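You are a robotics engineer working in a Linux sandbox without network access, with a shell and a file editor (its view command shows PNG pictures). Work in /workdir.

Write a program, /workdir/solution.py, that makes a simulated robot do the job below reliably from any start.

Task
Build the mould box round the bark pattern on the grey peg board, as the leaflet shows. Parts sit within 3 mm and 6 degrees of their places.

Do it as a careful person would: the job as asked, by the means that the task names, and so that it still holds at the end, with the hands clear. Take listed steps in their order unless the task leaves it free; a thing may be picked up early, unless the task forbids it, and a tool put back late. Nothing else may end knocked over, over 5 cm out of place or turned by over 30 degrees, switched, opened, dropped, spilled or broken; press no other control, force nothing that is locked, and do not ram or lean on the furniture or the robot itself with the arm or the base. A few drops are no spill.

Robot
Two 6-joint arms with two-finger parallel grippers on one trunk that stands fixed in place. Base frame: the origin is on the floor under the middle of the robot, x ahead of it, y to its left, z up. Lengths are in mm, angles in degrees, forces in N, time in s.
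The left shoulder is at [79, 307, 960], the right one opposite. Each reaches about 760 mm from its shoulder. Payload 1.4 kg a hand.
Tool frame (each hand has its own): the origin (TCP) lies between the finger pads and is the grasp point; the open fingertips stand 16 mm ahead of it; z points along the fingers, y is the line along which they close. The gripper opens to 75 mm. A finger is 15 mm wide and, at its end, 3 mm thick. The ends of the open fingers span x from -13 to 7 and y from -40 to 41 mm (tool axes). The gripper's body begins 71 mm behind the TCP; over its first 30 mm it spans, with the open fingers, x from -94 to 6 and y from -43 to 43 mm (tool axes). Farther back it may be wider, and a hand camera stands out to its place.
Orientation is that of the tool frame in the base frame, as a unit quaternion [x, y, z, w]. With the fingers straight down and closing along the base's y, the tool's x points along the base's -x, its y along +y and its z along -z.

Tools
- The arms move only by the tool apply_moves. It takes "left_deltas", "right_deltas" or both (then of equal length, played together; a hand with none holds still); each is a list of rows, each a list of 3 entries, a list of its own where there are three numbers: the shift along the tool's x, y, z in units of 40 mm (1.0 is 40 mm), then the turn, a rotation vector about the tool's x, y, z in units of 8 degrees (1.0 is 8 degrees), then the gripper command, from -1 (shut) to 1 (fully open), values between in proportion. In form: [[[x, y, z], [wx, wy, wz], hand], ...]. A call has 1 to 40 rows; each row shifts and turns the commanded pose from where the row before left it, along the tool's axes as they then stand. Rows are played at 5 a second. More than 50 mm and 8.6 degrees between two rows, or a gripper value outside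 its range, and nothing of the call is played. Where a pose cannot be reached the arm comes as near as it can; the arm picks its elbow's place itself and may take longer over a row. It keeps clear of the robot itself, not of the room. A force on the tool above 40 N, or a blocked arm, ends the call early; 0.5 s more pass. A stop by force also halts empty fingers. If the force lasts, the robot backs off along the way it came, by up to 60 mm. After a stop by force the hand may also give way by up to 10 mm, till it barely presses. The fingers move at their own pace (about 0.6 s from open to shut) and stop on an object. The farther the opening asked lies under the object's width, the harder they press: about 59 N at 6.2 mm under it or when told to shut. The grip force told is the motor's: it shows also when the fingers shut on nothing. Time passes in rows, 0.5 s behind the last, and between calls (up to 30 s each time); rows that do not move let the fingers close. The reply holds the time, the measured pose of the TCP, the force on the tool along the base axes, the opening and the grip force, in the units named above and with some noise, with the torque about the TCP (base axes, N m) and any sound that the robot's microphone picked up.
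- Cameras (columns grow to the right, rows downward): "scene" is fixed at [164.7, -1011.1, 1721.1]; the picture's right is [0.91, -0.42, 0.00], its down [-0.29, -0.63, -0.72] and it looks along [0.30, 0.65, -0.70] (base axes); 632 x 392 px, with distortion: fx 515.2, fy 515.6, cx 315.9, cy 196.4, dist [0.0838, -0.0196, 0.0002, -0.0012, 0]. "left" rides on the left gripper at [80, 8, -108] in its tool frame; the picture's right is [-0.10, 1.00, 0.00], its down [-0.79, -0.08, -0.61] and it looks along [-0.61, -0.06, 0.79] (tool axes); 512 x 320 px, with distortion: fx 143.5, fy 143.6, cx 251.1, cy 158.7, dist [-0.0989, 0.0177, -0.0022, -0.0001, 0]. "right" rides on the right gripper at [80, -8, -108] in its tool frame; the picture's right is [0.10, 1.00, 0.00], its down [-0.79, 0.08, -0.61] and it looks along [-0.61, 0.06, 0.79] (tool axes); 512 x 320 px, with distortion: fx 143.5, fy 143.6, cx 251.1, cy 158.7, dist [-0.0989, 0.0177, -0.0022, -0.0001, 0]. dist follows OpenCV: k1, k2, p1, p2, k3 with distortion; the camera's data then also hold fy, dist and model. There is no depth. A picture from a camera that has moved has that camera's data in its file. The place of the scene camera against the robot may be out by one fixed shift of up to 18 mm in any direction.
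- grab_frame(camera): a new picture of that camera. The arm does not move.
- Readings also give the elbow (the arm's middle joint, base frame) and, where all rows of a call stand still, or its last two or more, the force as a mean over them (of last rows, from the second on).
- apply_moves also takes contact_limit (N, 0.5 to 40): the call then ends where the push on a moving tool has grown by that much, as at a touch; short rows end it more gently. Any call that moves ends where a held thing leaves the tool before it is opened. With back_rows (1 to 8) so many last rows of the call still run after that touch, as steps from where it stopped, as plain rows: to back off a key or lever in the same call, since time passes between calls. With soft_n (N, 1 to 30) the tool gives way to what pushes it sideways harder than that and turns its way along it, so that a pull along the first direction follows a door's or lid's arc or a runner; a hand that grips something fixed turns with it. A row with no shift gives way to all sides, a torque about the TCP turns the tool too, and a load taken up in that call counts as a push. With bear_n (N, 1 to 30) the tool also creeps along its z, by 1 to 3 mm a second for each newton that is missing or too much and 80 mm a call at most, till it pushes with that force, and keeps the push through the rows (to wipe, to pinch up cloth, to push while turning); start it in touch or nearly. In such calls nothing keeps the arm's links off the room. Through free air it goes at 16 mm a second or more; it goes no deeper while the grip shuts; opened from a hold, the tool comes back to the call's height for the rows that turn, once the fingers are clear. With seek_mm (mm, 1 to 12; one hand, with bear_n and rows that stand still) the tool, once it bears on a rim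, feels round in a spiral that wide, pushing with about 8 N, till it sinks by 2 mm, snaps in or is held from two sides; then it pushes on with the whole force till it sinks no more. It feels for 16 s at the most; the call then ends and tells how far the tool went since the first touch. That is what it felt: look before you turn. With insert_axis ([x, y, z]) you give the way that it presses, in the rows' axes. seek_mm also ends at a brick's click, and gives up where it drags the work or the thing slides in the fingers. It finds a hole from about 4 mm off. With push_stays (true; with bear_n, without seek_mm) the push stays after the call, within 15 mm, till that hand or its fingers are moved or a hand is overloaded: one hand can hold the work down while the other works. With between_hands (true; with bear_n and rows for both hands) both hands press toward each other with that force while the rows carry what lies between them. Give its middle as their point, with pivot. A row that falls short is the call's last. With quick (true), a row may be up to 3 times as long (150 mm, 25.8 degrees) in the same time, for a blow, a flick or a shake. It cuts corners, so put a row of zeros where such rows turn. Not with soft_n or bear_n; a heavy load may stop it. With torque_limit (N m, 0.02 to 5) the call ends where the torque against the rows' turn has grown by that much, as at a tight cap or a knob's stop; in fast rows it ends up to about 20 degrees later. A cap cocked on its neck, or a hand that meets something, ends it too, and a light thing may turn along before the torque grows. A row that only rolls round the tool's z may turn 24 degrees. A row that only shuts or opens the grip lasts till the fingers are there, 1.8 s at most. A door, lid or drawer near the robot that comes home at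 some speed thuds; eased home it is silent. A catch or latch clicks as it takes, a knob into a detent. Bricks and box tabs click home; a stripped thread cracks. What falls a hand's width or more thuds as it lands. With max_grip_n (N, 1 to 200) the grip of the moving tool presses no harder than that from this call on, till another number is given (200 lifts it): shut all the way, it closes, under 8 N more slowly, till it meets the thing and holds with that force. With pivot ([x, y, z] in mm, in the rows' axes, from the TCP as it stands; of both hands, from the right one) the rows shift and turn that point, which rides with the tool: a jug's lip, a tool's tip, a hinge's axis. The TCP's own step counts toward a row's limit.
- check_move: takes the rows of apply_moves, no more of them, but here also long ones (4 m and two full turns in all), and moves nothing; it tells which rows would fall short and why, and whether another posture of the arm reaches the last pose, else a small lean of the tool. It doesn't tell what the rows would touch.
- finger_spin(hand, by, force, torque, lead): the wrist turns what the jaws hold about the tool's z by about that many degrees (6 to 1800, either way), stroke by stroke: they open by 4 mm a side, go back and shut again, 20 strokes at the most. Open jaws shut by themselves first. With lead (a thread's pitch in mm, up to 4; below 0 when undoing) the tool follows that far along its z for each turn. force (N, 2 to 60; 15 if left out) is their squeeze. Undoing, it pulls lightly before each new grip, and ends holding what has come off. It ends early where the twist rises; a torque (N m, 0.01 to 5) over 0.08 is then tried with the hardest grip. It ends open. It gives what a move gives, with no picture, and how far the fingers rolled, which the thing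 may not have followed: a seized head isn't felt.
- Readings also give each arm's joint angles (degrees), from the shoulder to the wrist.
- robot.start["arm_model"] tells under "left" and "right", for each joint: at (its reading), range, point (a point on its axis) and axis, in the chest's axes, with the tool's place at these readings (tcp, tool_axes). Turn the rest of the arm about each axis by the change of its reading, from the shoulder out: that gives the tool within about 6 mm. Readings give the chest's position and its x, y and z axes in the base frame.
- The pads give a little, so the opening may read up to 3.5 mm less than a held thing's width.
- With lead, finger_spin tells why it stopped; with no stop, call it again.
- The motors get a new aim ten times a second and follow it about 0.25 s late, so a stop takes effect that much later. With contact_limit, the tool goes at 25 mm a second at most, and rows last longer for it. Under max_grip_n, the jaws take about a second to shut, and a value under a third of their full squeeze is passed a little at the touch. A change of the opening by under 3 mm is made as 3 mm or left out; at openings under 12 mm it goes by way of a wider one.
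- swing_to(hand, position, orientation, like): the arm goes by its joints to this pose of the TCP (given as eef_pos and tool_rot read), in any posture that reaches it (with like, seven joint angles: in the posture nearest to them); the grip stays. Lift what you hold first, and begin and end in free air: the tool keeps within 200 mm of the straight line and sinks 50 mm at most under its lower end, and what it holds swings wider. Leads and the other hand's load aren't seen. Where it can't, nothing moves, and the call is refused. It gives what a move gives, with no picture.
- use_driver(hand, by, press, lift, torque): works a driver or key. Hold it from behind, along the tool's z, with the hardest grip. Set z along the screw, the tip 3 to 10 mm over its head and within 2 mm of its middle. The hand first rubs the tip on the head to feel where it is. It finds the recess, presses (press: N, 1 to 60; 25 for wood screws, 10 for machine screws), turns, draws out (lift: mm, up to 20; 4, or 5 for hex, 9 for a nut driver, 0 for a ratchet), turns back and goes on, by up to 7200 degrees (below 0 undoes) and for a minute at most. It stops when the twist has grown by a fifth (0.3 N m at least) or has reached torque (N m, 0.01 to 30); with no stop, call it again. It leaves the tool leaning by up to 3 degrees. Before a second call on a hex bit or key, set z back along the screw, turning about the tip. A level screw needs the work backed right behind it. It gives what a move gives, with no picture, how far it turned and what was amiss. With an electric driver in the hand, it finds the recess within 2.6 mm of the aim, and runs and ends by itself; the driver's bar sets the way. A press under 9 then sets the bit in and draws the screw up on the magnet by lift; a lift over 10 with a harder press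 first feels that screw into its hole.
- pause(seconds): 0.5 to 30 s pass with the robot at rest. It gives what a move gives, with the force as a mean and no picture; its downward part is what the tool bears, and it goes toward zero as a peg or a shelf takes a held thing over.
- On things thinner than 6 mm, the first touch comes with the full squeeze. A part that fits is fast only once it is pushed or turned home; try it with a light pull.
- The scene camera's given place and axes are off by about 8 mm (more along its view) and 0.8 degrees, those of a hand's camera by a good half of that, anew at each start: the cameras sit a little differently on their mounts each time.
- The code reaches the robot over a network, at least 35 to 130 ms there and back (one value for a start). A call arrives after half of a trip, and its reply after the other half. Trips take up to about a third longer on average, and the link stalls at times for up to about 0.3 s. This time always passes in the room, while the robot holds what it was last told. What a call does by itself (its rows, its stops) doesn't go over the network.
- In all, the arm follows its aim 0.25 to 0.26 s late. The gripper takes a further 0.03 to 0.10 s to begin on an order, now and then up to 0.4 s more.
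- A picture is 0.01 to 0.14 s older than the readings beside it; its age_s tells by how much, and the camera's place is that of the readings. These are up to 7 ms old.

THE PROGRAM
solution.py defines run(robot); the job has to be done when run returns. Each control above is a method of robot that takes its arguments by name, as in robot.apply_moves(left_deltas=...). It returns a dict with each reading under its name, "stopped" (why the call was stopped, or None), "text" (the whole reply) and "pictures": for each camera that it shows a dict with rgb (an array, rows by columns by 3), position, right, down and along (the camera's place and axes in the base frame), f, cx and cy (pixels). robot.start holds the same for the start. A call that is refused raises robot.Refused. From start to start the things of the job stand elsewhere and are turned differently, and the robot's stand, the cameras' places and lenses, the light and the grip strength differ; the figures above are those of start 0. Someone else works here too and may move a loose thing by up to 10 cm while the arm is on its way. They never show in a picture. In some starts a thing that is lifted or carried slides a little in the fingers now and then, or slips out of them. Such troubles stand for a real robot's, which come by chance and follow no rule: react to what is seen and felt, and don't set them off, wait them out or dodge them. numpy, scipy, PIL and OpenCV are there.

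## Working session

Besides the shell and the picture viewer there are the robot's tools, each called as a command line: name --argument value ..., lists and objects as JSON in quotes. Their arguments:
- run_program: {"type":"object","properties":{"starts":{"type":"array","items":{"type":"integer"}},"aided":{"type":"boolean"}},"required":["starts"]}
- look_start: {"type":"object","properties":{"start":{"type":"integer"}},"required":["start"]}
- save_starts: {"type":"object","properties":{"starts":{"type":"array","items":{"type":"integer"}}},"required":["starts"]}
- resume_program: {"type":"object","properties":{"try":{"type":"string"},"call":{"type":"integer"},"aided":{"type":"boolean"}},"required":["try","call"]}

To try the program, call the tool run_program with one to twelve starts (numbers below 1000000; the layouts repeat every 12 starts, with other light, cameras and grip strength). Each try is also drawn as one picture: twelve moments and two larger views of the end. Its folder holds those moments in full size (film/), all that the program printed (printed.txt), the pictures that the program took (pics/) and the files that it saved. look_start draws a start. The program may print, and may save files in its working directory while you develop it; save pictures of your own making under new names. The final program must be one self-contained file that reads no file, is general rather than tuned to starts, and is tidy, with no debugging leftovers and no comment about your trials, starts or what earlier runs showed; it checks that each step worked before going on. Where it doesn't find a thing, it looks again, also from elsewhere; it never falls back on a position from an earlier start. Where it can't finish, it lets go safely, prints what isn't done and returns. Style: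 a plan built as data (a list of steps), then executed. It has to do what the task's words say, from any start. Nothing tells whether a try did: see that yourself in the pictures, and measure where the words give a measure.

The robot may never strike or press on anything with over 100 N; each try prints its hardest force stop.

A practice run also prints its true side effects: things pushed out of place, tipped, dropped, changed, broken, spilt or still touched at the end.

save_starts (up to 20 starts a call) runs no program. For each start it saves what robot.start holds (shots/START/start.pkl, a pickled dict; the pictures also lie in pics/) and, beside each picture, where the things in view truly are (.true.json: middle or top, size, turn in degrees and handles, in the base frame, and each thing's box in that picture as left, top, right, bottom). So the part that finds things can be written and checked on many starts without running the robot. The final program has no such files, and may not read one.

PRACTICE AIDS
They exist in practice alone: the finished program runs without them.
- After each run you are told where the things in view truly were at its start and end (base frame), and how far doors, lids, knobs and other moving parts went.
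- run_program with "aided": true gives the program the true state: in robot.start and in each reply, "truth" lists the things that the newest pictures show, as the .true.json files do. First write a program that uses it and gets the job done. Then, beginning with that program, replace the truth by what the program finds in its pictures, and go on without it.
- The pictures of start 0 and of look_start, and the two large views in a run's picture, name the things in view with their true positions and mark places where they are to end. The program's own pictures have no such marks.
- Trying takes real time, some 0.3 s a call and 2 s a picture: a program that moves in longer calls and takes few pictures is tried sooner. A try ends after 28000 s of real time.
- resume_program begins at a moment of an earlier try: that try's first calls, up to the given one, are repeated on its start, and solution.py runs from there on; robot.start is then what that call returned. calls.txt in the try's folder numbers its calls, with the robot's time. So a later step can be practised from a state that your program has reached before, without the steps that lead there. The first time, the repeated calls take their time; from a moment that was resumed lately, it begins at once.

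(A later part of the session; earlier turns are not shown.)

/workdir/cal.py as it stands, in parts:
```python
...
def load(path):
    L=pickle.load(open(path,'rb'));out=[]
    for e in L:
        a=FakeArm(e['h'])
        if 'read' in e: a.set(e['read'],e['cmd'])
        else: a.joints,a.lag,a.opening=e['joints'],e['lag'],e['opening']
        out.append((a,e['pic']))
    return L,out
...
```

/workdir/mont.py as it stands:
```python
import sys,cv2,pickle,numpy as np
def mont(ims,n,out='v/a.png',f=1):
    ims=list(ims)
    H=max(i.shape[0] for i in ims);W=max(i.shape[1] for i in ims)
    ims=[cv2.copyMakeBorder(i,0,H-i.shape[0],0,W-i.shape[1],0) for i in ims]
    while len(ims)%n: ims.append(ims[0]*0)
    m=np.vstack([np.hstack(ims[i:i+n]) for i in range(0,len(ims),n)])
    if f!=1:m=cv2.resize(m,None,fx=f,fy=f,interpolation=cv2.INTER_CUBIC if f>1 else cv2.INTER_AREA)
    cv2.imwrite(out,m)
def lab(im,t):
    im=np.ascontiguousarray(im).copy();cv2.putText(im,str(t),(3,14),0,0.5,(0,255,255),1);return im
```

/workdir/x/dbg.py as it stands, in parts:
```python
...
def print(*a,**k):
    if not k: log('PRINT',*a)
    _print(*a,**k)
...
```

```bash
cd /workdir && cat src/h_finding.py x/dbg.py ev.sh show.py
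```

```text
# -------------------------------------------------------------------- finding things

CELL = 2.5
MAP = np.stack(np.meshgrid(np.arange(190, 840, CELL), np.arange(-640, 440, CELL), [0.0]), -1)[:, :, 0]
FIRST_SPREAD = np.diag(np.square([8, 8, 10, 3, 3, 3]))
SEARCH_SPREAD = np.diag(np.square([3, 3, 0.7, 0.4, 0.4, 4]))
FALLEN_SPREAD = np.diag(np.square([5, 5, 4, 6, 6, 6]))
VIEW_SPREAD = np.diag(np.square([0.8, 0.8, 0.8, 0.5, 0.5, 0.5]))


def outline_matches(layers, length, width):
    """Where a rectangle suits the colour and edge layers of a map: scores and poses, the best first."""
    reach = int((np.hypot(length, width) / 2 + 12) / CELL)
    grid = np.stack(np.meshgrid(*[np.arange(-reach, reach + 1) * CELL] * 2), -1)
    yaws, scores = np.arange(0, 90 if length == width else 180, 4 if length > 60 else 10), []
    for yaw in yaws:
        beyond = abs(grid @ rz(yaw)[:2, :2]) - [length / 2, width / 2]
        outside = beyond.max(-1)
        inside, ring, rim = (m / m.sum() for m in (outside < 0, abs(outside - 7) < 3, np.exp(-(outside / 2) ** 2)))
        rim *= np.sign(beyond[..., 0] - beyond[..., 1])
        kernels = inside - ring / 2, 2 * rim * np.cos(2 * yaw * DEG), 2 * rim * np.sin(2 * yaw * DEG)
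        scores.append(sum(cv2.filter2D(layer, -1, kernel.astype(np.float32), borderType=cv2.BORDER_CONSTANT)
                          for layer, kernel in zip(layers, kernels)))
    best, yaw = np.max(scores, 0), yaws[np.argmax(scores, 0)]
    peaks = np.argwhere((best == cv2.dilate(best, np.ones((13, 13)))) & (best > 0.2))
    return sorted(((best[i, j], pose(MAP[i, j], rz(yaw[i, j]))) for i, j in peaks), key=lambda match: -match[0])


@dataclass
class Candidate:
    """A pose for a lost thing, and how well its outline and its edges suit the views."""
    score: float
    merit: float
    pose: np.ndarray

    @property
    def rank(self):
        return min(self.score, 1.2) + 2 * self.merit


class Finder:
    """Finds things anywhere on the table by the colour and outline of their upper face, then by all their edges."""

    def __init__(self, eyes):
        self.eyes, self.world = eyes, eyes.world

    def closeness(self, view, points, mask=None):
        """The pixels of points in a view, and how much the view is worth for them."""
        camera = self.world.pose(view)
        local = apply(inv(camera), points)
        uv, seen = view.shows(local, mask)
        away = norm(local)
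        steep = np.clip((camera[2, 3] - points[..., 2]) / away - 0.3, 0, 1)
        return uv, seen * steep * (250 / away) ** 2

    def unhidden(self, view, thing, height):
        """The pixels in which no other known thing hides a level plane."""
        mask, camera = view.free.astype(np.uint8), self.world.pose(view)
        for place, boxes in self.world.blockers(view, [thing]):
            for limits in boxes:
                corners = apply(camera @ place, list(product(*limits.T)))
                local = apply(inv(camera), np.maximum(corners, [-np.inf, -np.inf, height]))
                if corners[:, 2].max() > height - 3 and local[:, 2].min() > 20:
                    cv2.fillConvexPoly(mask, cv2.convexHull(np.rint(view.project(local)).astype(np.int32)), 0)
        return mask > 0

    def overhead(self, views, thing, height):
        """The views laid onto a level plane: how the colour matches, and the edges' doubled directions."""
        layers, total = 0, 0.08
        for view in views:
            uv, worth = self.closeness(view, MAP + height * UP, self.unhidden(view, thing, height))
            colour = sample(view.colour, uv)
            down, across = np.gradient(blur(colour, 0.7), axis=(0, 1))
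            size = np.sqrt((across ** 2 + down ** 2).sum(-1))
            edge = ((across + 1j * down) ** 2).sum(-1) / (size * (size + 0.05) + 1e-9)
            layers, total = layers + worth * np.array([LOOKS[thing.kind].match(colour), edge.real, edge.imag]), total + worth
        return (layers / total).astype(np.float32)

    def calibrate(self, views, board):
        """Finds the board in each of an arm's views alone, however wrong the arm's model still is, and learns from it."""
        world, (length, width, height) = self.world, rests(board.kind)[0][0]
        matches = [(score, view, inv(world.pose(view)) @ raised(T, world.table)) for view in views
                   for score, T in outline_matches(self.overhead([view], board, world.table + height), length, width)[:1]]
        locked = False
        for score, view, guess in sorted(matches, key=lambda match: -match[0]):
            if (world.relative(board, view)[0].T @ guess)[0, 0] < 0:
                guess = guess @ pose(turn=rz(180))
            fit = score > 0.85 and fit_pose(Sight(view, []), board.shape, guess, FIRST_SPREAD)
            if fit and fit.support > SURE_FIT:
                world.begin(view)
                if (board.lost or not world.absorb(board, view, fit)) and not locked:
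                    T = world.pose(view) @ fit.pose
                    world.put(board, pose([*T[:2, 3], world.table], rz(heading(T[:3, 0]))), on_table(60, 20))
                    board.lost = not world.absorb(board, view, fit)
                locked = not board.lost
        return locked

    def try_poses(self, views, thing, poses, spread):
        """Fits a thing about poses that fill the same room, in the best views; gives the best merit and its pose."""
        world, (group, shape) = self.world, self.world.assembly(thing)
        worth = [self.closeness(view, apply(poses[0], shape.corners))[1].mean() for view in views]
        views = [views[k] for k in np.argsort(worth)[:-5:-1] if worth[k] > 0.02]
        sights = [Sight(view, world.blockers(view, group)) for view in views]
        frames = [inv(world.pose(view)) for view in views]

        def rated(T):
            fits = [refine_pose(sight, shape, frame @ T, frame @ T, VIEW_SPREAD) for sight, frame in zip(sights, frames)]
            counts = np.sqrt([len(fit.points) for fit in fits if fit])
            return counts @ [fit.support for fit in fits if fit] / (counts.sum() + 2) + 0.015 * upright(T), T

        def searched(T, scale):
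            within = scale ** 2 * seen_from(pose(-T[:3, :3] @ shape.middle, T[:3, :3]), spread)
            return T @ search_pose(sights, shape, [frame @ T for frame in frames], within, np.random.default_rng(0))[0]

        move = searched(poses[0], 1) @ inv(poses[0])
        first = sorted((rated(move @ T) for T in poses), key=lambda item: -item[0])[:4]
        return max((rated(searched(T, 0.4)) for _, T in first), key=lambda item: item[0])

    def taken(self, thing, T):
        """Whether another thing is known to be where this one would be."""
        core = apply(T, (thing.shape.skin + thing.shape.middle) / 2)
        return any(np.mean(distance(core, self.world.pose(other), other.shape.boxes) < 2) > 0.35
                   for other in self.world.things if other.stands)

    def candidates(self, views, thing, size, poses, lift, spread, most):
        """Fits a thing wherever its upper face seems to show, when it rests in one of the poses on a level plane."""
        floor, former, found = self.world.table + lift, self.world.pose(thing), []
        for score, T in outline_matches(self.overhead(views, thing, floor + size[2]), *size[:2]):
            T = raised(T, floor) @ pose(turn=rz(180 * (T[:3, 0] @ former[:3, 0] < 0)))
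            if score > 0.5 and len(found) < most and not self.taken(thing, T @ poses[0]):
                found.append(Candidate(score, *self.try_poses(views, thing, T @ poses, spread)))
        return found

    def find(self, views, kind, hints=(), fallen=False):
        """Places the lost things of a kind that the views show: at a hint, as they usually stand, or else fallen."""
        lost = [thing for thing in self.world.of_kind(kind) if thing.lost]
        if not lost:
            return
        thing, (size, poses), most = lost[0], rests(kind)[0], len(lost) + 3
        found = [Candidate(0.9, *self.try_poses(views, thing, T @ twins(kind), SEARCH_SPREAD))
                 for T in hints if not self.taken(thing, T)]
        found += self.candidates(views, thing, size, list(filter(upright, poses)), LOOKS[kind].holder, SEARCH_SPREAD, most)
        if fallen and kind in PARTS and sum(candidate.merit > 0.66 for candidate in found) < len(lost):
            for (size, poses), lift in product(rests(kind), (0, 20)):
                found += self.candidates(views, thing, size, poses, lift, FALLEN_SPREAD, most - 1)
        for candidate in sorted(found, key=lambda candidate: -candidate.rank):
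            if lost and candidate.merit > 0.38 and candidate.rank > 1.65 and not self.taken(thing, candidate.pose):
                self.adopt(views, lost.pop(0), candidate.pose)

    def adopt(self, views, thing, T):
        """Puts a thing at a pose, level and on the table if it nearly is, and refines that in all the views."""
        world, shape = self.world, thing.shape
        if "pin" in thing.kind and thing.kind in PARTS:
            T = T @ pose(turn=rz(heading(T[2, :3])))
        side, spread = max(SIDES, key=lambda side: side[2] @ T[2, :3]), [2, 2, 3, 3, 3, 3]
        if angle_between(side[2], T[2, :3]) < 4:
            rest = shape.resting(side)[0]
            foot = T @ inv(rest)
            lift = foot[2, 3] - world.table
            on_top = lift > 4 + 4 * (thing.kind not in PARTS) or upright(T) and LOOKS[thing.kind].holder
            T = pose(foot[:3, 3] - lift * UP * (not on_top), rz(heading(foot[:3, 0]))) @ rest
            spread = [2, 2, 3, 1, 1, 2] if on_top else [2, 2, 0.4, 0.3, 0.3, 2]
        world.put(thing, T, seen_from(pose(-T[:3, :3] @ shape.middle, T[:3, :3]), np.diag(np.square(spread))))
        thing.votes = np.zeros(len(twins(thing.kind)))
        self.refine(views, thing)

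    def refine(self, views, thing):
        for view in views:
            self.world.begin(view)
            self.eyes.track([view], thing)
        thing.misses = 0




# ======== development only
import pickle,time,traceback
np.set_printoptions(precision=1,suppress=True,linewidth=170)
KIND={'peg board':'board','corner post':'post','long mould wall':'long wall','notched mould wall':'notched wall','bark pattern':'pattern','wooden bridge':'bridge','sprue pin':'sprue pin','vent pin':'vent pin','pin block':'pin block','wall rack':'rack'}
class Tap:
    def __init__(s,r): s.r=r;s.start=r.start;s.Refused=r.Refused;s.n=0;s.pics=[];s.truth=None;s.last=None;s.clock=0
    def __getattr__(s,name):
        def f(**k):
            try: o=getattr(s.r,name)(**k);s.n+=1
            except s.Refused as e: log('   REFUSED',name,str(e)[:200]);raise
            if name=='grab_frame': s.truth=o.get('truth');s.pics.append((o['pictures'][k['camera']],s.truth,s.n))
            else:
                s.last=o;s.clock=o.get('clock',0)
                x=[l for l in o['text'].split('\n') if 'sound' in l or 'heard' in l or 'click' in l or 'thud' in l or 'short' in l]
                if x or o['stopped']: log('   !!',o['stopped'],x)
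            return o
        return f
TAP=None;LOGF=open('debug.txt','w');PICS=[];T0=time.time()
def log(*a): print('[%d %ds]'%(TAP.n,TAP.clock),*a,file=LOGF,flush=True)
_print=print
def print(*a,**k):
    if not k: log('PRINT',*a)
    _print(*a,**k)
def wrap(cls,name,before=None,after=None):
    f=getattr(cls,name)
    def g(s,*a,**k):
        if before: before(s,*a,**k)
        r=f(s,*a,**k)
        if after: after(s,r,*a,**k)
        return r
    setattr(cls,name,g)
def short(t): return t.kind.replace(' wall','W').replace(' pin','')+str(t.slot.start//6-18)
def show(T): return '%s yaw %.0f tilt %.0f'%(T[:3,3],heading(T[:3,0]),angle_between(T[:3,2],UP))
FITS={}
def _keep(thing,fits,slack):
    for v,r in fits.items(): FITS[v,thing]=(r.support,slack,len(r.points),r.points.uv.astype(np.float16),r.weights>0.3)
wrap(Eyes,'fits',after=lambda s,r,views,thing,move=EYE,slack=0.0:not slack and _keep(thing,r,0))
wrap(Eyes,'accept',after=lambda s,r,thing,fits,slack=0.0:r and _keep(thing,fits,slack))
def _photo(s,views,arms):
    FITS.clear()
    for v,(pic,truth,n) in zip(views,TAP.pics[-len(views):]):
        p=dict(pic);p['rgb']=cv2.imencode('.png',p['rgb'])[1];v.index=len(PICS)
        PICS.append(dict(h=v.arm.hand,pic=p,joints=v.joints,lag=v.lag,opening=v.opening,truth=truth,call=n,load=v.arm.load and v.arm.load.kind,hands=v.hands))
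    TAP.pics.clear()
wrap(Eyes,'photograph',after=_photo)
def _look(s,r,arms,*a,**k):
    w=s.world;vs=s.views[-len(arms):]
    for v in vs:
        e=PICS[v.index];e['fits']=[(t.kind,)+f for (u,t),f in FITS.items() if u is v];e['world']=[(t.kind,w.relative(t,v)[0],t.lost) for t in w.things];e['camera']=w.pose(v);e['table']=w.table;e['mount']=w.mount(v.arm.hand)
    def one(t,ok):
        F=[FITS.get((v,t)) for v in vs];sl=max([f[1] for f in F if f]+[0])
        if any(F) and (ok is False or sl or t in a and len(a)<5 or t.held): return '%s%s:%s%s '%({True:'',False:'*',None:'?'}[ok],short(t),','.join('%.2f'%f[0] if f else '-' for f in F),'/s%d'%sl if sl else '')
        return ''
    L=[t for t in w.things if t.held];tail=''
    T=[t for v in vs for t in PICS[v.index]['truth'] or []]
    if L and T:
        c=[t for t in T if KIND.get(t['name'])==L[0].kind];b=[t for t in T if t['name']=='peg board']
        if c and b:
            t=min(c,key=lambda t:norm(np.array(t['centre'])-w.pose(L[0])[:3,3]));B=pose([*b[0]['centre'][:2],740],rz(b[0]['yaw']));E=w.relative(L[0],w.of_kind('board')[0])[0]
            if abs(wrapped(b[0]['yaw']-heading(w.pose(w.things[0])[:3,0])))>90: B=B@pose(turn=rz(180))
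            tail='err %s tilt %.0f/%.0f'%(apply(E,L[0].shape.middle)-apply(inv(B),t['centre']),angle_between(E[:3,2],UP),t['tilt'])
    log('  pic',vs[0].index,vs[0].arm.hand[0],''.join(one(t,ok) for t,ok in r.items()),('inhand %s'%untwist(L[0].local@GRASP[0])) if L else '',tail)
wrap(Eyes,'look',after=_look)
GRASP=[EYE]
def pitch(tl): return np.degrees(np.arctan2(-tl[2,0],-tl[2,2]))
def _pick(s,m):
    G=m.grasp;GRASP[0]=G
    log('PICK',short(m.thing),m.arm.hand,show(s.world.pose(m.thing)),'pitch %.0f>%.0f'%(pitch(s.world.pose(m.thing)@G),pitch(m.target@G)),'tcp',G[:3,3],'cost %.1f'%m.cost,'->',show(m.target),'seat' if m.seats else 'stage')
wrap(Builder,'grasp',before=_pick)
wrap(Planner,'berth',after=lambda s,r,b,w:log('BERTH',show(s.world.pose(b)),'->',show(r)))
wrap(Planner,'onward',after=lambda s,m,*a:log('ONWARD',m.cost,m.target is not None and show(m.target),m.seats))
wrap(Builder,'grasp',after=lambda s,r,m:log('  hold',m.arm.opening,untwist(s.world.relative(m.thing,m.arm)[0]@m.grasp)))
wrap(Builder,'expect',after=lambda s,r,*t:s.drags and log('    board',show(s.world.pose(s.board)),'tool',show(s.traffic.worker.tool),[(x['centre'],x['yaw'],x['tilt']) for x in TAP.truth or [] if x['name']=='peg board']))
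def _settle(s,r,goal,point=(0,0,0),**k): log('  settled',apply(s.tool,point)-apply(goal,point),'rot',untwist(inv(goal)@s.tool)[3:],'STRAINED' if s.strained else '')
wrap(Arm,'settle',after=_settle)
wrap(Arm,'swing',after=lambda s,r,*a:s.strained and log('  SWING STRAINED',s.lag))
wrap(Traffic,'watch',after=lambda s,r,tools:log('  watch',s.watcher and (s.watcher.tool[:3,3],'%.0f'%norm((s.watcher.tool@camera_mount(s.watcher.hand)-tools[0])[:3,3]))))
def _fasten(s,t,seat,play): log('  SEATED',short(t),untwist(inv(seat)@s.relative(t,t.parent)[0]))
wrap(World,'fasten',before=_fasten)
def _line(s,r,goal,**k):
    if k.get('learn') is False: log('  pressed',s.tool[:3,3]-goal[:3,3],'lag',s.lag,'F',TAP.last[s.hand+'_force'],'open',s.opening)
wrap(Arm,'line',after=_line)
def _cands(s,r,views,thing,size,poses,lift,*a):
    if len(PICS)>14: log('   cands',thing.kind,np.array(size),lift,' | '.join('%.2f %.2f %s'%(c.score,c.merit,show(c.pose)) for c in sorted(r,key=lambda c:-c.rank)[:2]))
wrap(Finder,'candidates',after=_cands)
def _adopt(s,r,views,t,T):
    log('ADOPT',short(t),show(s.world.pose(t)))
    if len(PICS)>14:
        c=[x for e in PICS[-3:] for x in e['truth'] or [] if KIND.get(x['name'])==t.kind]
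        if c: log('      truth',{k:v for k,v in min(c,key=lambda x:norm(np.array(x['centre'])-T[:3,3])).items() if k in('centre','yaw','tilt')},'est centre',apply(s.world.pose(t),t.shape.middle))
wrap(Finder,'adopt',after=_adopt)
def _vote(s,r,t,f):
    if t.votes[1:].max()>0.3 or not t.votes.any(): log('   votes',short(t),t.votes)
wrap(Eyes,'vote',after=_vote)
_run=run
def run(robot):
    global TAP
    TAP=Tap(robot)
    try: _run(TAP)
    except Exception: print(traceback.format_exc()[-900:])
    log('END real %.0f'%(time.time()-T0),len(PICS),'pics');pickle.dump(PICS,open('pics.pkl','wb'))
#!/bin/bash
# events of a run
grep -n "PICK\|SEATED\|PRINT\|ONWARD\|votes\|STRAIN\|REFUSED\|!!\|BERTH\|cands\|ADOPT\| truth " runs/$1*/debug.txt | awk -F'[[ ]' '$2>50 || /BERTH|PICK/' | cut -c1-${2:-175}
"""show.py RUN i[:kind[:n]] ... : pictures of a run with the logged fits"""
from dev import *
def load(run):
    d=sorted(glob.glob(f'/workdir/runs/{run}*'))[0]
    P=pickle.load(open(d+'/pics.pkl','rb'))
    for e in P:
        if e['pic']['rgb'].ndim<3: e['pic']['rgb']=cv2.imdecode(e['pic']['rgb'],1)
    return P
def mkview(e):
    a=FakeArm(e['h']);a.joints,a.lag,a.opening,a.load=e['joints'],e['lag'],e['opening'],None
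    return View(e['pic'],a)
def zoom(e,c,w,size=480,dots=True,gam=.8,model=False):
    k=size/w;M=np.array([[k,0,size/2-k*c[0]],[0,k,size/2-k*c[1]]]);im=cv2.warpAffine(e['pic']['rgb'][...,::-1].astype(np.float32),M,(size,size),flags=cv2.INTER_CUBIC)
    im=np.ascontiguousarray((255*np.clip(im/max(np.percentile(im,99.5),1),0,1)**gam).astype(np.uint8))
    if dots:
        for f in e.get('fits',[]):
            for u,ok in zip(f[4].astype(float),f[5]): cv2.circle(im,tuple(int(round(a)) for a in M@[*u,1]),1 if k>3 else 0,(0,255,0) if ok else (255,0,255),-1)
    return im
def full(e,k=1.25):
    im=cv2.resize(e['pic']['rgb'][...,::-1],None,fx=k,fy=k,interpolation=cv2.INTER_CUBIC).astype(np.float32)
    im=np.ascontiguousarray((255*np.clip(im/max(np.percentile(im,99.5),1),0,1)**.8).astype(np.uint8))
    for f in e.get('fits',[]):
        for u,ok in zip(f[4].astype(float),f[5]): cv2.circle(im,tuple(int(round(a)) for a in (u+.5)*k-.5),0,(0,255,0) if ok else (255,0,255),-1)
    return im
if __name__=='__main__':
    P=load(sys.argv[1]);ims=[]
    for a in sys.argv[2:]:
        a=a.split(':');e=P[int(a[0])]
        if len(a)==1: ims.append(lab(full(e),a[0]));continue
        if a[1][0].isdigit():
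            x,y,w=map(float,a[1].split(','));ims+=[lab(zoom(e,(x,y),w,420,d),a[0]) for d in ((0,1) if len(a)==2 else (int(a[2]),))];continue
        fs=[f for f in e['fits'] if f[0].startswith(a[1])];fs.sort(key=lambda f:-f[3]);f=fs[int(a[2]) if len(a)>2 else 0];uv=f[4].astype(float)
        ims+=[lab(zoom(e,(uv.min(0)+uv.max(0))/2,(uv.max(0)-uv.min(0)).max()+24,420,d),'%s %.2f'%(a[0],f[1])) for d in (0,1)]
    mont(ims,2 if max(i.shape[1] for i in ims)>500 else 4 if len(ims)>3 else len(ims))
```

```bash
cd /workdir && grep -n "" runs/019_start47/debug.txt | awk -F'[[ ]' '$2>500 && $2<720' | cut -c1-190 | head -120
```

```text
169:[502 683s]   pic 104 r board0:0.83 bridge8:0.72   
170:[503 685s]   settled [-0.8 -0.3  0.8] rot [ 0.3  0.2 -0. ] 
171:[504 686s]   hold 23.1 [-0.9 -1.3  0.5 -0.3 -0.4 -0. ]
172:[507 689s]   pic 105 r board0:0.80 bridge8:0.69  inhand [-0.9  0.1  1.1  0.1 -0.1  0.2] err [-0.7 -0.1  0.9] tilt 1/0
173:[512 704s]   watch (array([353.2,  24.9, 869.7]), '275')
174:[515 705s]   pic 106 r board0:0.62,0.85 bridge8:0.71,0.66  inhand [-0.8 -0.   1.2  0.1 -0.1  0.2] err [-0.6 -0.2  1.4] tilt 0/0
175:[519 709s]   pic 108 r board0:-,0.86 bridge8:0.72,0.68  inhand [-0.8 -0.   1.2 -0.  -0.2  0.2] err [-0.8  0.   0.8] tilt 0/0
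176:[522 713s]   settled [ 0.   0.4 -1.9] rot [-0.1 -0.1  0.1] 
177:[523 714s]   pressed [-0.7  2.2  9.8] lag [ 0.   1.3  1.3 -1.9 -0.2 -0.2] F [3.0, -0.2, 6.0] open 23.1
178:[529 719s]   pic 110 r board0:0.86,0.85 bridge8:0.79,0.76   
179:[529 719s]   SEATED bridge8 [-0.8  0.5  1.   0.3  0.   0.3]
180:[529 719s] PICK sprue13 right [ 325.  -351.7  738. ] yaw 155 tilt 0 pitch 15>15 tcp [ 2.1  0.  71.7] cost 2.6 -> [ 460.5 -129.5  778. ] yaw -155 tilt 0 seat
181:[535 730s]   pic 112 r board0:0.77 sprue13:0.80   
182:[538 732s]   pic 113 r board0:0.73 sprue13:0.80   
183:[540 735s]   settled [-0.4  0.3 -1.7] rot [ 0.1 -0.2  0.2] 
184:[541 736s]   hold 20.6 [-1.1 -0.1 -1.6 -0.1  0.2 -0.1]
185:[544 739s]   pic 114 r board0:0.83 sprue13:0.73  inhand [-2.6  0.2 -1.6 -0.   3.9 -0. ] err [-0.2 -1.9  0.2] tilt 4/0
186:[549 751s]   watch (array([317. , -42.1, 871.2]), '196')
187:[552 752s]   pic 115 r board0:0.66,0.90 bridge8:0.79,0.80 *pattern6:0.33,- sprue13:0.74,0.50  inhand [-2.7 -0.  -1.5 -0.2  4.7  0.1] err [-0.7 -1.4  0.2] tilt 1/4
188:[556 756s]   pic 117 r board0:0.66,0.89 bridge8:0.79,0.75 sprue13:0.77,0.63/s3  inhand [-2.6 -0.1 -1.7 -0.3  5.9  0.1] err [ 0.  -2.6  0.4] tilt 1/4
189:[559 760s]   settled [0.1 0.2 0.9] rot [ 0.  -0.4  0.1] 
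190:[560 761s]   pressed [0.5 0.6 8.3] lag [-0.1  1.4  1.  -1.4  0.1 -0.3] F [-0.5, 0.3, 5.6] open 20.6
191:[563 762s]   pic 119 r board0:0.69,0.90 sprue13:0.76,0.62  inhand [-2.5 -0.2 -1.8 -0.4  5.7  0.1] err [-0.3 -2.7 -0.3] tilt 1/6
192:[568 766s]   pic 121 r board0:0.59,0.89 bridge8:0.81,0.77 sprue13:0.76,0.64/s3  inhand [-2.8 -0.2 -1.4 -0.4  5.9  0.1] err [-0.1 -2.5 -0.5] tilt 0/5
193:[573 772s]   settled [-0.2  0.1  2.5] rot [ 0.3 -0.3  0.1] 
194:[574 774s]   pressed [-0.9  0.5  7.6] lag [-0.2  1.4  1.4 -1.9 -0.3 -0.3] F [-0.9, 1.1, 7.1] open 20.6
195:[577 775s]   pic 123 r board0:0.63,0.90 sprue13:0.77,0.67  inhand [-2.5 -0.2 -1.8 -0.4  5.7  0.1] err [-0.6 -3.4  0.5] tilt 0/6
196:[582 779s]   pic 125 r board0:0.63,0.89 bridge8:0.80,0.75 sprue13:0.76,0.70/s8  inhand [-2.7 -0.2 -1.5 -0.4  5.6  0.1] err [-0.4 -2.1  0.1] tilt 0/5
197:[589 787s]   settled [-0.7 -0.3 -0.7] rot [-0.2  0.5  0.1] 
198:[590 789s]   pressed [-0.1 -0.5  8.2] lag [ 0.3  0.9  1.6 -2.   0.2  0.3] F [3.5, 1.3, 7.9] open 20.6
199:[593 790s]   pic 127 r board0:0.65,0.90 sprue13:0.71,0.66  inhand [-2.4 -0.2 -1.9 -0.4  5.9  0.1] err [ 0.3 -3.3  0.6] tilt 0/5
200:[598 794s]   pic 129 r board0:0.64,0.90 bridge8:0.80,0.75 sprue13:0.77,0.68/s8  inhand [-2.4 -0.2 -1.9 -0.4  5.6  0.1] err [-0.5 -3.5  0.4] tilt 0/5
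201:[602 799s]   settled [-0.1  0.4  0.4] rot [ 0.3  0.2 -0. ] 
202:[603 800s]   pressed [-0.8  0.4  8.3] lag [-0.2  0.8  1.7 -2.  -0.2 -0.3] F [4.3, 2.4, 7.1] open 20.6
203:[606 801s]   pic 131 r board0:0.61,0.91 sprue13:0.74,0.75/s3  inhand [-3.3 -0.2 -0.5 -0.4  3.5  0.1] err [-0.9 -0.4 -0.4] tilt 2/5
204:[611 805s]   pic 133 r board0:0.66,0.90 bridge8:0.81,0.78 sprue13:0.77,0.70/s3  inhand [-2.5 -0.2 -1.9 -0.4  6.   0.1] err [-0.3 -3.1  0.9] tilt 2/3
205:[618 813s]   settled [ 0.3  0.5 -0.5] rot [ 0.4 -0.4  0.1] 
206:[619 815s]   pressed [0.7 0.8 8.6] lag [-0.1  1.3  1.  -1.1 -0.2 -0.4] F [-0.3, 0.6, 5.2] open 20.6
207:[622 816s]   pic 135 r board0:0.82,0.90 sprue13:0.75,0.67  inhand [-2.5 -0.2 -1.8 -0.4  6.   0.1] err [-0.  -3.5 -0.2] tilt 1/6
208:[627 820s]   pic 137 r board0:0.69,0.89 bridge8:0.80,0.77 sprue13:0.74,0.73/s8  inhand [-2.5 -0.2 -1.7 -0.4  5.9  0.1] err [-0.1 -3.3 -0.2] tilt 0/5
209:[630 824s]   settled [ 0.1 -0.2  0. ] rot [0.  0.  0.2] 
210:[631 825s]   pressed [-0.1  0.6  8.3] lag [ 0.2  1.2  1.4 -1.8 -0.2 -0.3] F [2.4, 0.9, 7.1] open 20.6
211:[634 826s]   pic 139 r board0:0.72,0.90 sprue13:0.76,0.57  inhand [-2.6 -0.2 -1.7 -0.4  5.6  0.1] err [-0.3 -2.8 -0.4] tilt 0/5
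212:[639 830s]   pic 141 r board0:0.65,0.90 bridge8:0.80,0.77 sprue13:0.76,0.66/s8  inhand [-2.6 -0.2 -1.7 -0.4  5.9  0.1] err [-0.6 -3.3  0.2] tilt 1/5
213:[640 833s]   settled [ 0.1 -0.4  2.7] rot [-0.1 -0.2 -0.2] 
214:[641 834s]   pressed [-0.7 -0.5  8.3] lag [ 0.2  1.6  0.9 -1.6  0.3  0.4] F [5.6, 1.1, 8.3] open 20.6
215:[644 835s]   pic 143 r board0:0.63,0.90 sprue13:0.72,0.68  inhand [-2.5 -0.2 -1.7 -0.4  5.8  0.1] err [-0.2 -3.7  0.4] tilt 1/6
216:[649 839s]   pic 145 r board0:0.69,0.90 bridge8:0.81,0.80 sprue13:0.76,0.70/s8  inhand [-2.3 -0.2 -2.1 -0.4  5.6  0. ] err [ 0.  -3.5 -0. ] tilt 1/6
217:[657 849s]   settled [-0.1 -0.5  0.3] rot [-0.2  0.5 -0.1] 
218:[658 850s]   pressed [0.6 0.1 9. ] lag [ 0.3  0.8  2.  -2.3  0.4  0.3] F [3.5, 0.5, 7.2] open 20.6
219:[661 851s]   pic 147 r board0:0.69,0.89 sprue13:0.75,0.73  inhand [-2.2 -0.2 -2.1 -0.3  5.7  0. ] err [-0.7 -3.5 -0. ] tilt 0/5
220:[666 855s]   pic 149 r board0:0.66,0.90 bridge8:0.79,0.73 sprue13:0.77,0.64/s8  inhand [-2.5 -0.2 -1.8 -0.3  5.9  0.1] err [-0.5 -2.8  0.1] tilt 0/5
221:[675 865s]   settled [-0.4 -0.7 -2. ] rot [-0.2  0.3  0.1] 
222:[676 867s]   pressed [1.2 1.2 8.3] lag [ 0.2  0.8  1.7 -2.1  0.3  0.3] F [5.5, 2.5, 7.2] open 20.6
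223:[679 868s]   pic 151 r board0:0.69,0.90 sprue13:0.74,0.65  inhand [-2.3 -0.2 -2.  -0.4  5.9  0.1] err [-0.5 -3.   0.7] tilt 0/6
224:[684 872s]   pic 153 r board0:0.66,0.91 bridge8:0.79,0.73 sprue13:0.72,0.74/s8  inhand [-1.5 -0.2 -1.7 -0.4  0.5  0.2] err [-0.  -0.5 -0.1] tilt 5/5
225:[690 879s]   settled [ 0.3  0.2 -1.7] rot [ 0.1  0.2 -0. ] 
226:[691 880s]   pressed [-0.6  0.9  1.7] lag [-0.2  0.7  0.4 -0.5 -0.1  0.2] F [0.3, 1.2, 2.9] open 20.6
227:[692 882s]   pressed [-0.3  0.3  0.8] lag [-0.2  0.8  0.4 -0.6 -0.   0.2] F [0.8, 0.4, 1.0] open 20.6
228:[693 884s]   pressed [ 0.5 -0.   7.4] lag [ 0.3  1.3  1.3 -1.9  0.3  0.2] F [1.9, 0.4, 6.0] open 20.6
229:[699 890s]   pic 155 r board0:0.72,0.90 sprue13:0.81,0.84   
230:[699 890s]   SEATED sprue13 [ 0.4  2.1 -1.3  0.1  0.3 -0.2]
231:[699 890s] PICK vent14 right [ 486.9 -409.   743. ] yaw 112 tilt 0 pitch 15>15 tcp [ 0.   2.1 71.7] cost 2.8 -> [ 480.7 -170.1  779.5] yaw 101 tilt 0 seat
232:[706 903s]   pic 157 r board0:0.84 vent14:0.78 *post12:0.28   
233:[709 905s]   pic 158 r board0:0.82 vent14:0.72   
234:[711 908s]   settled [-0.5  0.  -1.2] rot [ 0.  -0.3  0. ] 
235:[712 909s]   hold 12.6 [-1.3  0.1 -2.   0.1  0.2  0.1]
236:[715 912s]   pic 159 r board0:0.81 vent14:0.78  inhand [-1.6 -0.1 -2.2 -0.1  2.9  0. ] err [ 0.7 -0.9  1.1] tilt 2/0
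```

```bash
cd /workdir && grep -h "!!" runs/*/debug.txt | grep -v click | sed 's/\[[0-9]* [0-9]*s\]//' | cut -c1-260 | sed 's/[0-9]\+\(\.[0-9]\+\)\?/N/g' | sort | uniq -c | sort -rn | head -20
```

```text
      6     !! None ["right hand out of reach, approached as far as the arm can: row N (row N: the arm would meet the robot's body; short by N mm and N degrees)"]
      2     !! stopped in row N (right hand): the force on the tool passed its limit at N N (the readings are from after the stop); the commanded pose is now the measured one []
      2     !! stopped in row N (left hand): the held thing left the tool; the commanded pose is now the measured one []
      1     !! stopped in row N (right hand): the held thing left the tool; the commanded pose is now the measured one []
```

```bash
cd /workdir && export OMP_NUM_THREADS=1 OPENBLAS_NUM_THREADS=1 && python3 show.py 019_start47 114:sprue 117:sprue 118:sprue 154:sprue
```

```text
(no output)
```

View /workdir/v/a.png

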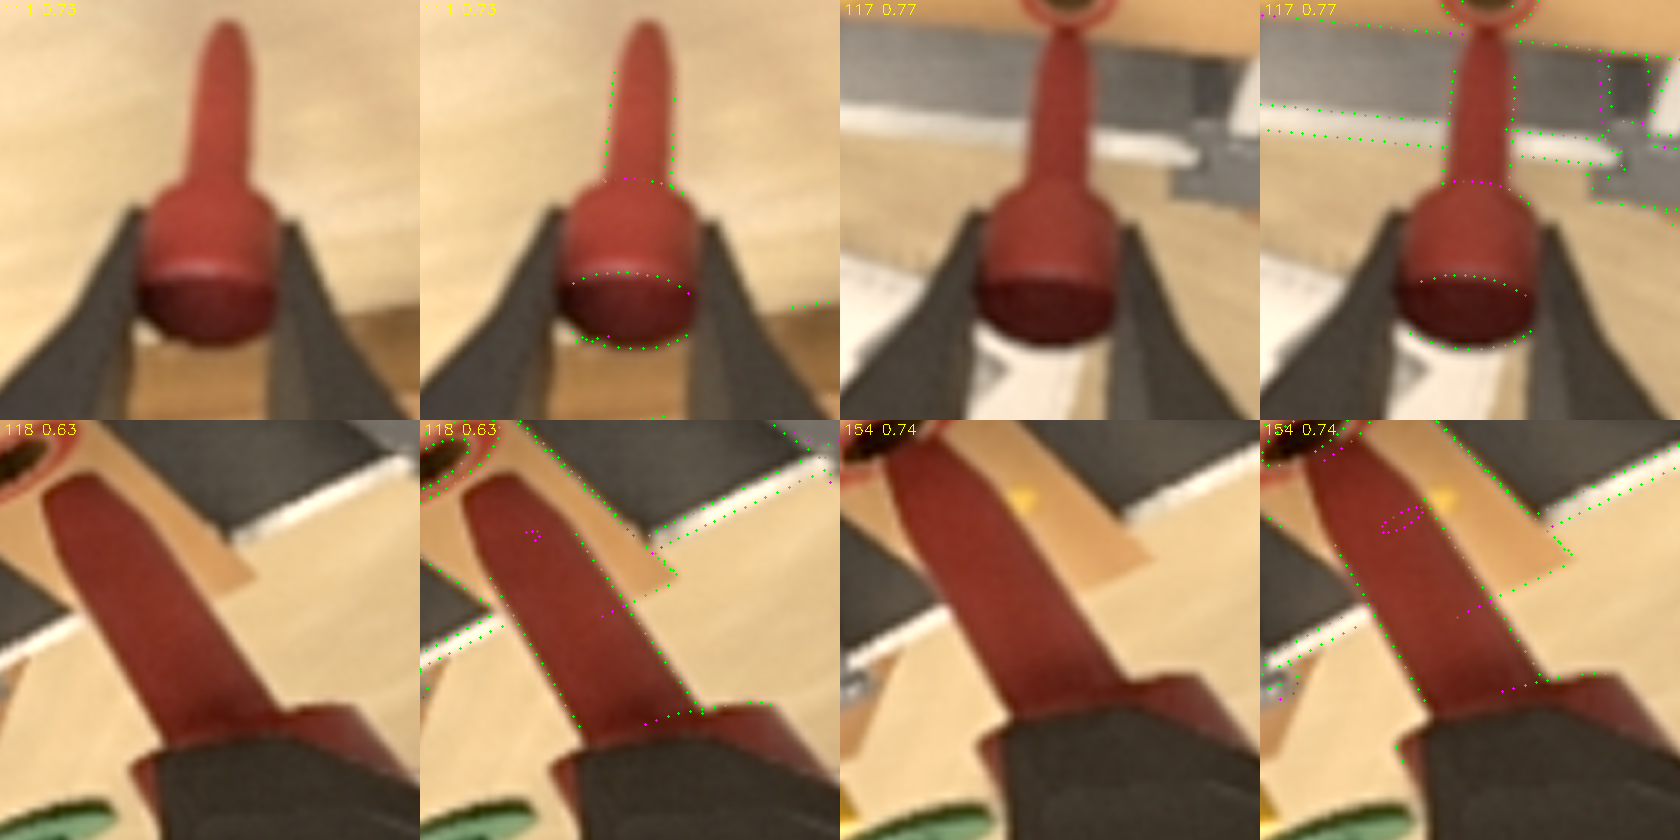

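```bash
cd /workdir && for r in runs/018* runs/019*; do echo $r; grep "sprue13:\|vent14:" $r/debug.txt | grep inhand | sed 's/.*\(sprue13\|vent14\)/\1/' | awk '{k=substr($1,1,4); n[k]++; if(n[k]<=3) print}' | cut -c1-120; done; python3 - <<'E'
import json,glob
t=json.load(open(sorted(glob.glob('/workdir/shots/0/pics/*scene*.true.json')+glob.glob('/workdir/shots/0/*scene*.true.json'))[0]))
for x in (t if isinstance(t,list) else t.get('things')):
    if 'pin' in x['name']: print(x)
E
```

```text
runs/018_start2
runs/019_start37
sprue13:0.75/s8  inhand [-1.1 -0.1 -2.7 -0.1  6.7  0. ] err [-0.   0.8  0.7] tilt 6/0
sprue13:0.66,0.74  inhand [-1.1 -0.1 -2.5 -0.   6.5  0. ] err [-3.7 -1.3  0.7] tilt 0/6
sprue13:0.71,0.88/s3  inhand [-0.4 -0.1 -1.9 -0.   1.   0. ] err [ 0.2 -0.2 -0.1] tilt 5/5
vent14:0.60  inhand [-0.8 -0.2 -0.8 -0.   0.8  0. ] err [ 1.6 -2.  -0.1] tilt 1/0
vent14:0.73,0.78  inhand [-0.9 -0.2 -1.1 -0.1  1.8  0.1] err [-0.8 -0.4  0.8] tilt 1/1
vent14:0.62,0.90  inhand [-1.  -0.3 -0.9 -0.3  1.9  0.1] err [-0.3 -0.6  0.1] tilt 0/0
runs/019_start39
sprue13:0.79  inhand [-0.1  0.1 -0.6 -0.   0.3  0. ] err [0.8 0.4 0.1] tilt 0/1
sprue13:0.83,0.77  inhand [-0.4  0.2  0.2 -0.   0.3 -0. ] err [-0.2 -0.5  0.1] tilt 0/1
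sprue13:0.75,0.86  inhand [-0.5  0.2  0.3  0.   0.4 -0. ] err [-0.5 -0.5  0.2] tilt 0/1
vent14:0.66  inhand [-0.8 -0.1 -0.9 -0.1  2.5  0. ] err [-0.4  0.3  0.1] tilt 2/1
vent14:0.75,0.80  inhand [-0.6 -0.1 -1.  -0.1  0.9  0. ] err [0.6 0.3 0.8] tilt 2/2
vent14:0.62,0.93  inhand [-0.5 -0.1 -0.9 -0.2  0.9  0.1] err [ 0.4 -0.2  0.6] tilt 0/1
runs/019_start41
sprue13:0.73/s8  inhand [ 0.4 -0.1 -5.9  0.3  4.1 -0.3] err [ 3.5 -8.2  2.1] tilt 4/1
sprue13:0.70,0.76  inhand [-2.7  0.  -1.8  0.3  1.  -0.3] err [ 1.4 -0.2  0.8] tilt 3/3
sprue13:0.68,0.76/s8  inhand [-3.9  0.2  0.9  0.2  0.5 -0.3] err [-1.6  1.6  1.2] tilt 1/0
vent14:0.76  inhand [-1.   0.1 -0.5 -0.3  2.8  0.1] err [ 0.2 -2.3  0.7] tilt 2/1
vent14:0.79,0.85  inhand [-1.1 -0.  -0.2 -0.6  1.7  0.2] err [0.6 0.  0.5] tilt 2/3
vent14:0.73,0.68  inhand [-1.1 -0.1 -0.1 -0.6  1.7  0.2] err [ 0.6  0.  -0.1] tilt 0/1
runs/019_start43
sprue13:0.76  inhand [ 1.  -0.   0.1 -0.2  0.3  0.2] err [-2.5  2.1  0.7] tilt 1/1
sprue13:0.74,0.69  inhand [ 0.5  0.   0.9 -0.1  0.4  0.1] err [-0.5  0.5  0.6] tilt 0/0
sprue13:0.71,0.70  inhand [0.3 0.2 1.2 0.  0.3 0.1] err [-0.6 -0.   0.1] tilt 0/0
vent14:0.75  inhand [-0.9  0.  -1.1 -0.2  1.2  0.1] err [-0.1  4.3  1.2] tilt 2/1
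vent14:0.76,0.76  inhand [-1.5  0.1 -0.2 -0.2 -0.   0.1] err [ 0.1 -0.3  0.5] tilt 2/2
vent14:0.78,0.79  inhand [-1.6  0.1 -0.  -0.2  0.3  0.1] err [ 0.5 -0.8  0. ] tilt 0/1
runs/019_start44
sprue13:0.68  inhand [-0.7  0.1 -0.4  0.3 -0.3 -0.1] err [ 2.8  0.5 -1.3] tilt 1/0
sprue13:0.64,0.64  inhand [-0.1  0.1 -1.4  0.2  0.4 -0. ] err [-0.7 -0.3 -0.4] tilt 1/1
sprue13:0.58,0.80  inhand [-0.1 -0.  -1.5  0.1  0.6  0. ] err [-0.8 -0.4 -0.2] tilt 0/0
vent14:0.65  inhand [ 0.3  0.   2.7 -0.   3.1  0. ] err [1.  0.5 0.9] tilt 1/0
vent14:0.79,0.85  inhand [0.7 0.  2.2 0.  2.  0. ] err [-0.5 -0.1  0.2] tilt 2/2
vent14:0.70,0.91  inhand [ 0.9 -0.1  2.1  0.1  1.9  0.1] err [-0.5  0.3 -0. ] tilt 0/1
runs/019_start46
sprue13:0.81 pattern6:0.66  inhand [ 0.4  0.2  1.1  0.  -0.1  0.2] err [-1.3  1.1 -2.3] tilt 0/1
sprue13:0.77  inhand [-0.9  0.2 -1.7 -0.9  3.1  0.2] err [ 1.6 -1.1  0.1] tilt 3/1
sprue13:0.78,0.79  inhand [-1.7  0.2 -0.6 -0.8  2.   0.2] err [ 0.  -0.8  0.1] tilt 1/3
vent14:0.80  inhand [ 1.3 -0.   0.5  0.1  0.1 -0. ] err [ 0.8 -1.1  0.6] tilt 2/0
vent14:0.83,0.87  inhand [ 1.1 -0.1  0.5 -0.1  0.8  0. ] err [-0.2 -1.   0.6] tilt 1/1
vent14:0.81,0.88  inhand [ 1.2 -0.   0.5 -0.1  0.8  0. ] err [-0.5 -0.8  0.5] tilt 0/1
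runs/019_start47
sprue13:0.73  inhand [-2.6  0.2 -1.6 -0.   3.9 -0. ] err [-0.2 -1.9  0.2] tilt 4/0
sprue13:0.74,0.50  inhand [-2.7 -0.  -1.5 -0.2  4.7  0.1] err [-0.7 -1.4  0.2] tilt 1/4
sprue13:0.77,0.63/s3  inhand [-2.6 -0.1 -1.7 -0.3  5.9  0.1] err [ 0.  -2.6  0.4] tilt 1/4
vent14:0.78  inhand [-1.6 -0.1 -2.2 -0.1  2.9  0. ] err [ 0.7 -0.9  1.1] tilt 2/0
vent14:0.74,0.86  inhand [-2.  -0.1 -1.4 -0.1  1.9  0. ] err [-0.3 -0.5  0.3] tilt 1/2
vent14:0.68,0.73  inhand [-1.9 -0.2 -1.3 -0.1  1.8  0. ] err [-0.  -0.3 -0.3] tilt 0/2
{'name': 'sprue pin', 'centre': [698.0, -235.0, 774.0], 'size': [22.0, 22.0, 68.0], 'yaw': 170.0, 'tilt': 0, 'foot_top_z': [740.0, 808.0], 'box': [384, 206, 394, 228]}
{'name': 'vent pin', 'centre': [501.0, -403.0, 779.0], 'size': [14.0, 14.0, 68.0], 'yaw': -109.0, 'tilt': 0, 'foot_top_z': [745.0, 813.0], 'box': [346, 281, 352, 295]}grep: runs/018_start2/debug.txt: No such file or directory
```

```bash
cd /workdir && cat dev.py | head -60; cat har.py; cat slk.py; ls runs | tail -30
```

```text
import sys,glob,pickle,time,json
exec(compile(''.join(open(f).read() for f in sorted(glob.glob('/workdir/src/*.py'))),'/workdir/all.py','exec'));open('/workdir/all.py','w').write(''.join(open(f).read() for f in sorted(glob.glob('/workdir/src/*.py'))))
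from mont import mont,lab
np.set_printoptions(precision=2,suppress=True,linewidth=170)
KIND={'peg board':'board','corner post':'post','long mould wall':'long wall','notched mould wall':'notched wall','bark pattern':'pattern','wooden bridge':'bridge','sprue pin':'sprue pin','vent pin':'vent pin','pin block':'pin block','wall rack':'rack'}
def canon(h,j):
    m=-SIDE[h];return np.array([m*j[0],j[1],j[3],j[4],m*(j[5]-90),m*j[6]])
class FakeArm:
    def __init__(s,h):s.hand=h
    def set(s,r,cmd=None):
        h=s.hand;s.joints=0.5*canon(h,r[h+'_joint angles'])+0.5*inverse(h,pose(r[h+'_eef_pos'],Rotation.from_quat(r[h+'_tool_rot']).as_matrix()))[0]
        s.lag=np.zeros(6) if cmd is None else inverse(h,pose(*cmd))[0]-s.joints;s.opening=r[h+'_gripper_width'];return s
def truth_pose(t): return pose([t['centre'][0],t['centre'][1],t['foot_top_z'][0]],rz(t['yaw']))
def crop(view,fits,size=450,pad=14,gam=0.8):
    uv=np.concatenate([f.points.uv for f in fits]);c=(uv.min(0)+uv.max(0))/2;w=(uv.max(0)-uv.min(0)).max()+pad;k=size/w
    M=np.array([[k,0,size/2-k*c[0]],[0,k,size/2-k*c[1]]]);im=cv2.warpAffine(view.rgb[...,::-1],M,(size,size),flags=cv2.INTER_CUBIC)
    im=np.ascontiguousarray((255*np.clip(im/max(np.percentile(im,99.5),1),0,1)**gam).astype(np.uint8))
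    for f in fits:
        for u,w in zip(f.points.uv,f.weights): cv2.circle(im,tuple(int(round(a)) for a in M@[*u,1]),1 if k>3 else 0,(0,255,0) if w>0.3 else (255,0,255),-1)
    return im
def truths(L):
    out={}
    for e in L:
        for t in e['truth'] or []:
            if t['name'] in KIND: out.setdefault((t['name'],tuple(np.round(np.array(t['centre'])/15))),t)
    return list(out.values())
def table_wood(w,v):
    g=np.stack(np.meshgrid(np.arange(380,700,8.),np.arange(-480,250,8.),[0.]),-1).reshape(-1,3)
    P=apply(w.relative(None,v)[0],g);uv,ok=v.shows(P)
    c=sample(v.rgb,uv[ok][None])[0];wt=1/norm(P[ok])**2
    k=(c[:,0]>1.08*c[:,1])&(c[:,1]>1.15*c[:,2])&(c[:,1]>0.72*c[:,0])
    c=c[k];l=c.sum(1);return np.median(c[l>np.percentile(l,40)],0)
def plot(series,w=520,h=200,lim=None,title=''):
    im=np.full((h,w,3),255,np.uint8);allv=np.concatenate([np.asarray(s,float) for s in series]);lo,hi=lim or (allv.min(),allv.max())
    Y=lambda v:int(h-8-(v-lo)/(hi-lo+1e-9)*(h-16))
    if lo<0<hi: cv2.line(im,(0,Y(0)),(w,Y(0)),(180,180,180),1)
    for s,c in zip(series,[(200,0,0),(0,0,220),(0,150,0),(150,0,150),(0,150,150),(0,0,0)]):
        P=np.array([[int(4+i*(w-8)/max(len(s)-1,1)),Y(v)] for i,v in enumerate(s)],np.int32);cv2.polylines(im,[P],False,c,1,cv2.LINE_AA)
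    cv2.putText(im,'%s [%.2f,%.2f]'%(title,lo,hi),(3,12),0,0.4,(0,0,0),1);cv2.rectangle(im,(0,0),(w-1,h-1),(0,0,0));return im
def alltruth(s):
    T=truths([{'truth':json.load(open(f))['things']} for k in (s%12,s%12+12) for f in glob.glob(f'/workdir/shots/{k}/pics/*.true.json')]);U=[]
    for t in T:
        if not any(u['name']==t['name'] and norm(np.array(u['centre'])-t['centre'])<12 for u in U):U.append(t)
    return U
def truth_world(s):
    w=World()
    for t in alltruth(s): w.add(KIND[t['name']],truth_pose(t),[1]*6)
    if not w.of_kind('rack'):
        P=[w.pose(t) for t in w.of_kind('long wall','notched wall')];w.add('rack',pose([*np.mean([p[:2,3] for p in P],0),740],P[0][:3,:3]@rz(90)),[1]*6)
    if not w.of_kind('pin block'):
        P=w.pose(w.of_kind('vent pin')[0]);w.add('pin block',P@pose([-30,0,-5]),[1]*6)
    return w
from show import *
RUNS=['015_start%d'%s for s in range(24,36)]+['014_start13','014_start15','014_start17','012_start10']
class LogArm:
    def __init__(s,h): s.hand=h;s.load=None
    def set(s,e): s.e=e;s.joints,s.lag,s.opening=e['joints'],e['lag'],e['opening'];return s
    def photograph(s): return View(s.e['pic'],s)
def truth_of(run,P,n=14):
    T=truths([{'truth':e['truth']} for e in P[:n][::-1]]);U=[]
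    for t in T+alltruth(int(run.split('start')[1])):
        same=[u for u in U if u['name']==t['name']]
        if len(same)<{'corner post':4,'long mould wall':2,'notched mould wall':2}.get(t['name'],1) and not any(norm(np.array(u['centre'])-t['centre'])<12 for u in same):U.append(t)
    return U
def replay(P,eyes,fn):
    arms={h:LogArm(h) for h in SIDE}
    for e in P: fn(arms[e['h']].set(e))
from show import *
import re
def view_of(e,wood):
    v=mkview(e);v.mask_hand(e['mount'])
    uv,seen=v.shows(apply(inv(e['camera']),TABLE_GRID+e['table']*UP))
    c=v.rgb[uv[seen,1].astype(int),uv[seen,0].astype(int)].astype(float);r,g,b=c.T;c=c[(r>1.05*g)&(g>1.12*b)&(g>.74*r)]
    if len(c)>100: l=c.sum(1);wood[e['h']]=np.median(c[l>=np.percentile(l,40)],0)
    v.balance(wood[e['h']]);v.hands=e['hands'];return v
def cases(run,step=1):
    P=load(run);wood={};lines={int(m[1]):l for l in open(glob.glob(f'runs/{run}')[0]+'/debug.txt') if (m:=re.search(r'pic (\d+) ',l))}
    for i,e in enumerate(P):
        if 'world' not in e: continue
        v=view_of(e,wood)
        if i<14 or i%step or re.search(r'/s(9|20)|\*board',lines[i]): continue
        for m in re.finditer(r' ([*?]?)([a-zA-Z ]+?)(\d+):([0-9.]+)',lines[i].split(e['h'])[1]):
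            k=int(m[3])
            if m[1]=='*' or k==0: continue
            kind,T,lost=e['world'][k];held='inhand' in lines[i] and (e['load']==kind or e['load'] is None)
            tool=inv(e['mount']) if e['load'] else (e['hands'][0][0])
            held=held and norm((inv(tool)@T@pose(SHAPES[kind].middle))[:3,3])<70
            if 'wall' in kind and e['load']==kind: continue
            yield i,e,v,k,kind,T,held,tool
if __name__=='__main__':
    rng=np.random.default_rng(int(sys.argv[1]));out=[]
    for run in sys.argv[2:]:
        for i,e,v,k,kind,T,held,tool in cases(run):
            sh=SHAPES[kind];bl=v.hands+[(X,SHAPES[kk].boxes) for j,(kk,X,l) in enumerate(e['world']) if j!=k and not l]
            sight=Sight(v,bl,v.free_between if held and e['load'] else None)
            W=e['camera']@T
            def slack(a):
                if held: return seen_from(inv(tool)@T,in_hand(a,min(a,12)))
                size=norm(sh.high[:2]-sh.low[:2]);return seen_from(pose(turn=W[:3,:3]),on_table(a,min(a,12)*min(1.2,70/size)))
            base=np.diag(np.square([.7,.7,.6,.4,.4,.5]))
            for moved in (0,rng.choice([3,5,8,14])):
                d=rng.multivariate_normal(np.zeros(6),base*.5+slack(moved)*(moved>0));E=T@twist(d);rec=[]
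                dist=lambda A,B:(norm(apply(inv(A)@B,sh.corners if 'pin' not in kind else [[0,0,0],[0,0,68.]])-(sh.corners if 'pin' not in kind else [[0,0,0],[0,0,68.]]))).mean()
                t0=time.time()
                for a in (0,3,9,20):
                    S=base+slack(a)*(a>0);f=fit_pose(sight,sh,E,S)
                    if f is None: rec.append(None);continue
                    x=untwist(inv(E)@f.pose);rec.append(dict(slack=a,sup=f.support,n=len(f.points),tr=f.points.trust.sum(),err=dist(f.pose,T),move=dist(f.pose,E),mah=x@np.linalg.solve(S,x),t=time.time()-t0));t0=time.time()
                out.append(dict(run=run,i=i,kind=kind,held=held,own=bool(e['load']),off=dist(E,T),moved=moved,fits=rec))
    pickle.dump(out,open(f'/tmp/slk{sys.argv[1]}.pkl','wb'))
014_start17
015_start24
015_start25
015_start26
015_start27
015_start28
015_start29
015_start30
015_start31
015_start32
015_start33
015_start34
015_start35
016_start10
017_start0
017_start13
017_start15
017_start17
017_start2
017_start6
017_start7
017_start9
018_start2
019_start37
019_start39
019_start41
019_start43
019_start44
019_start46
019_start47
```

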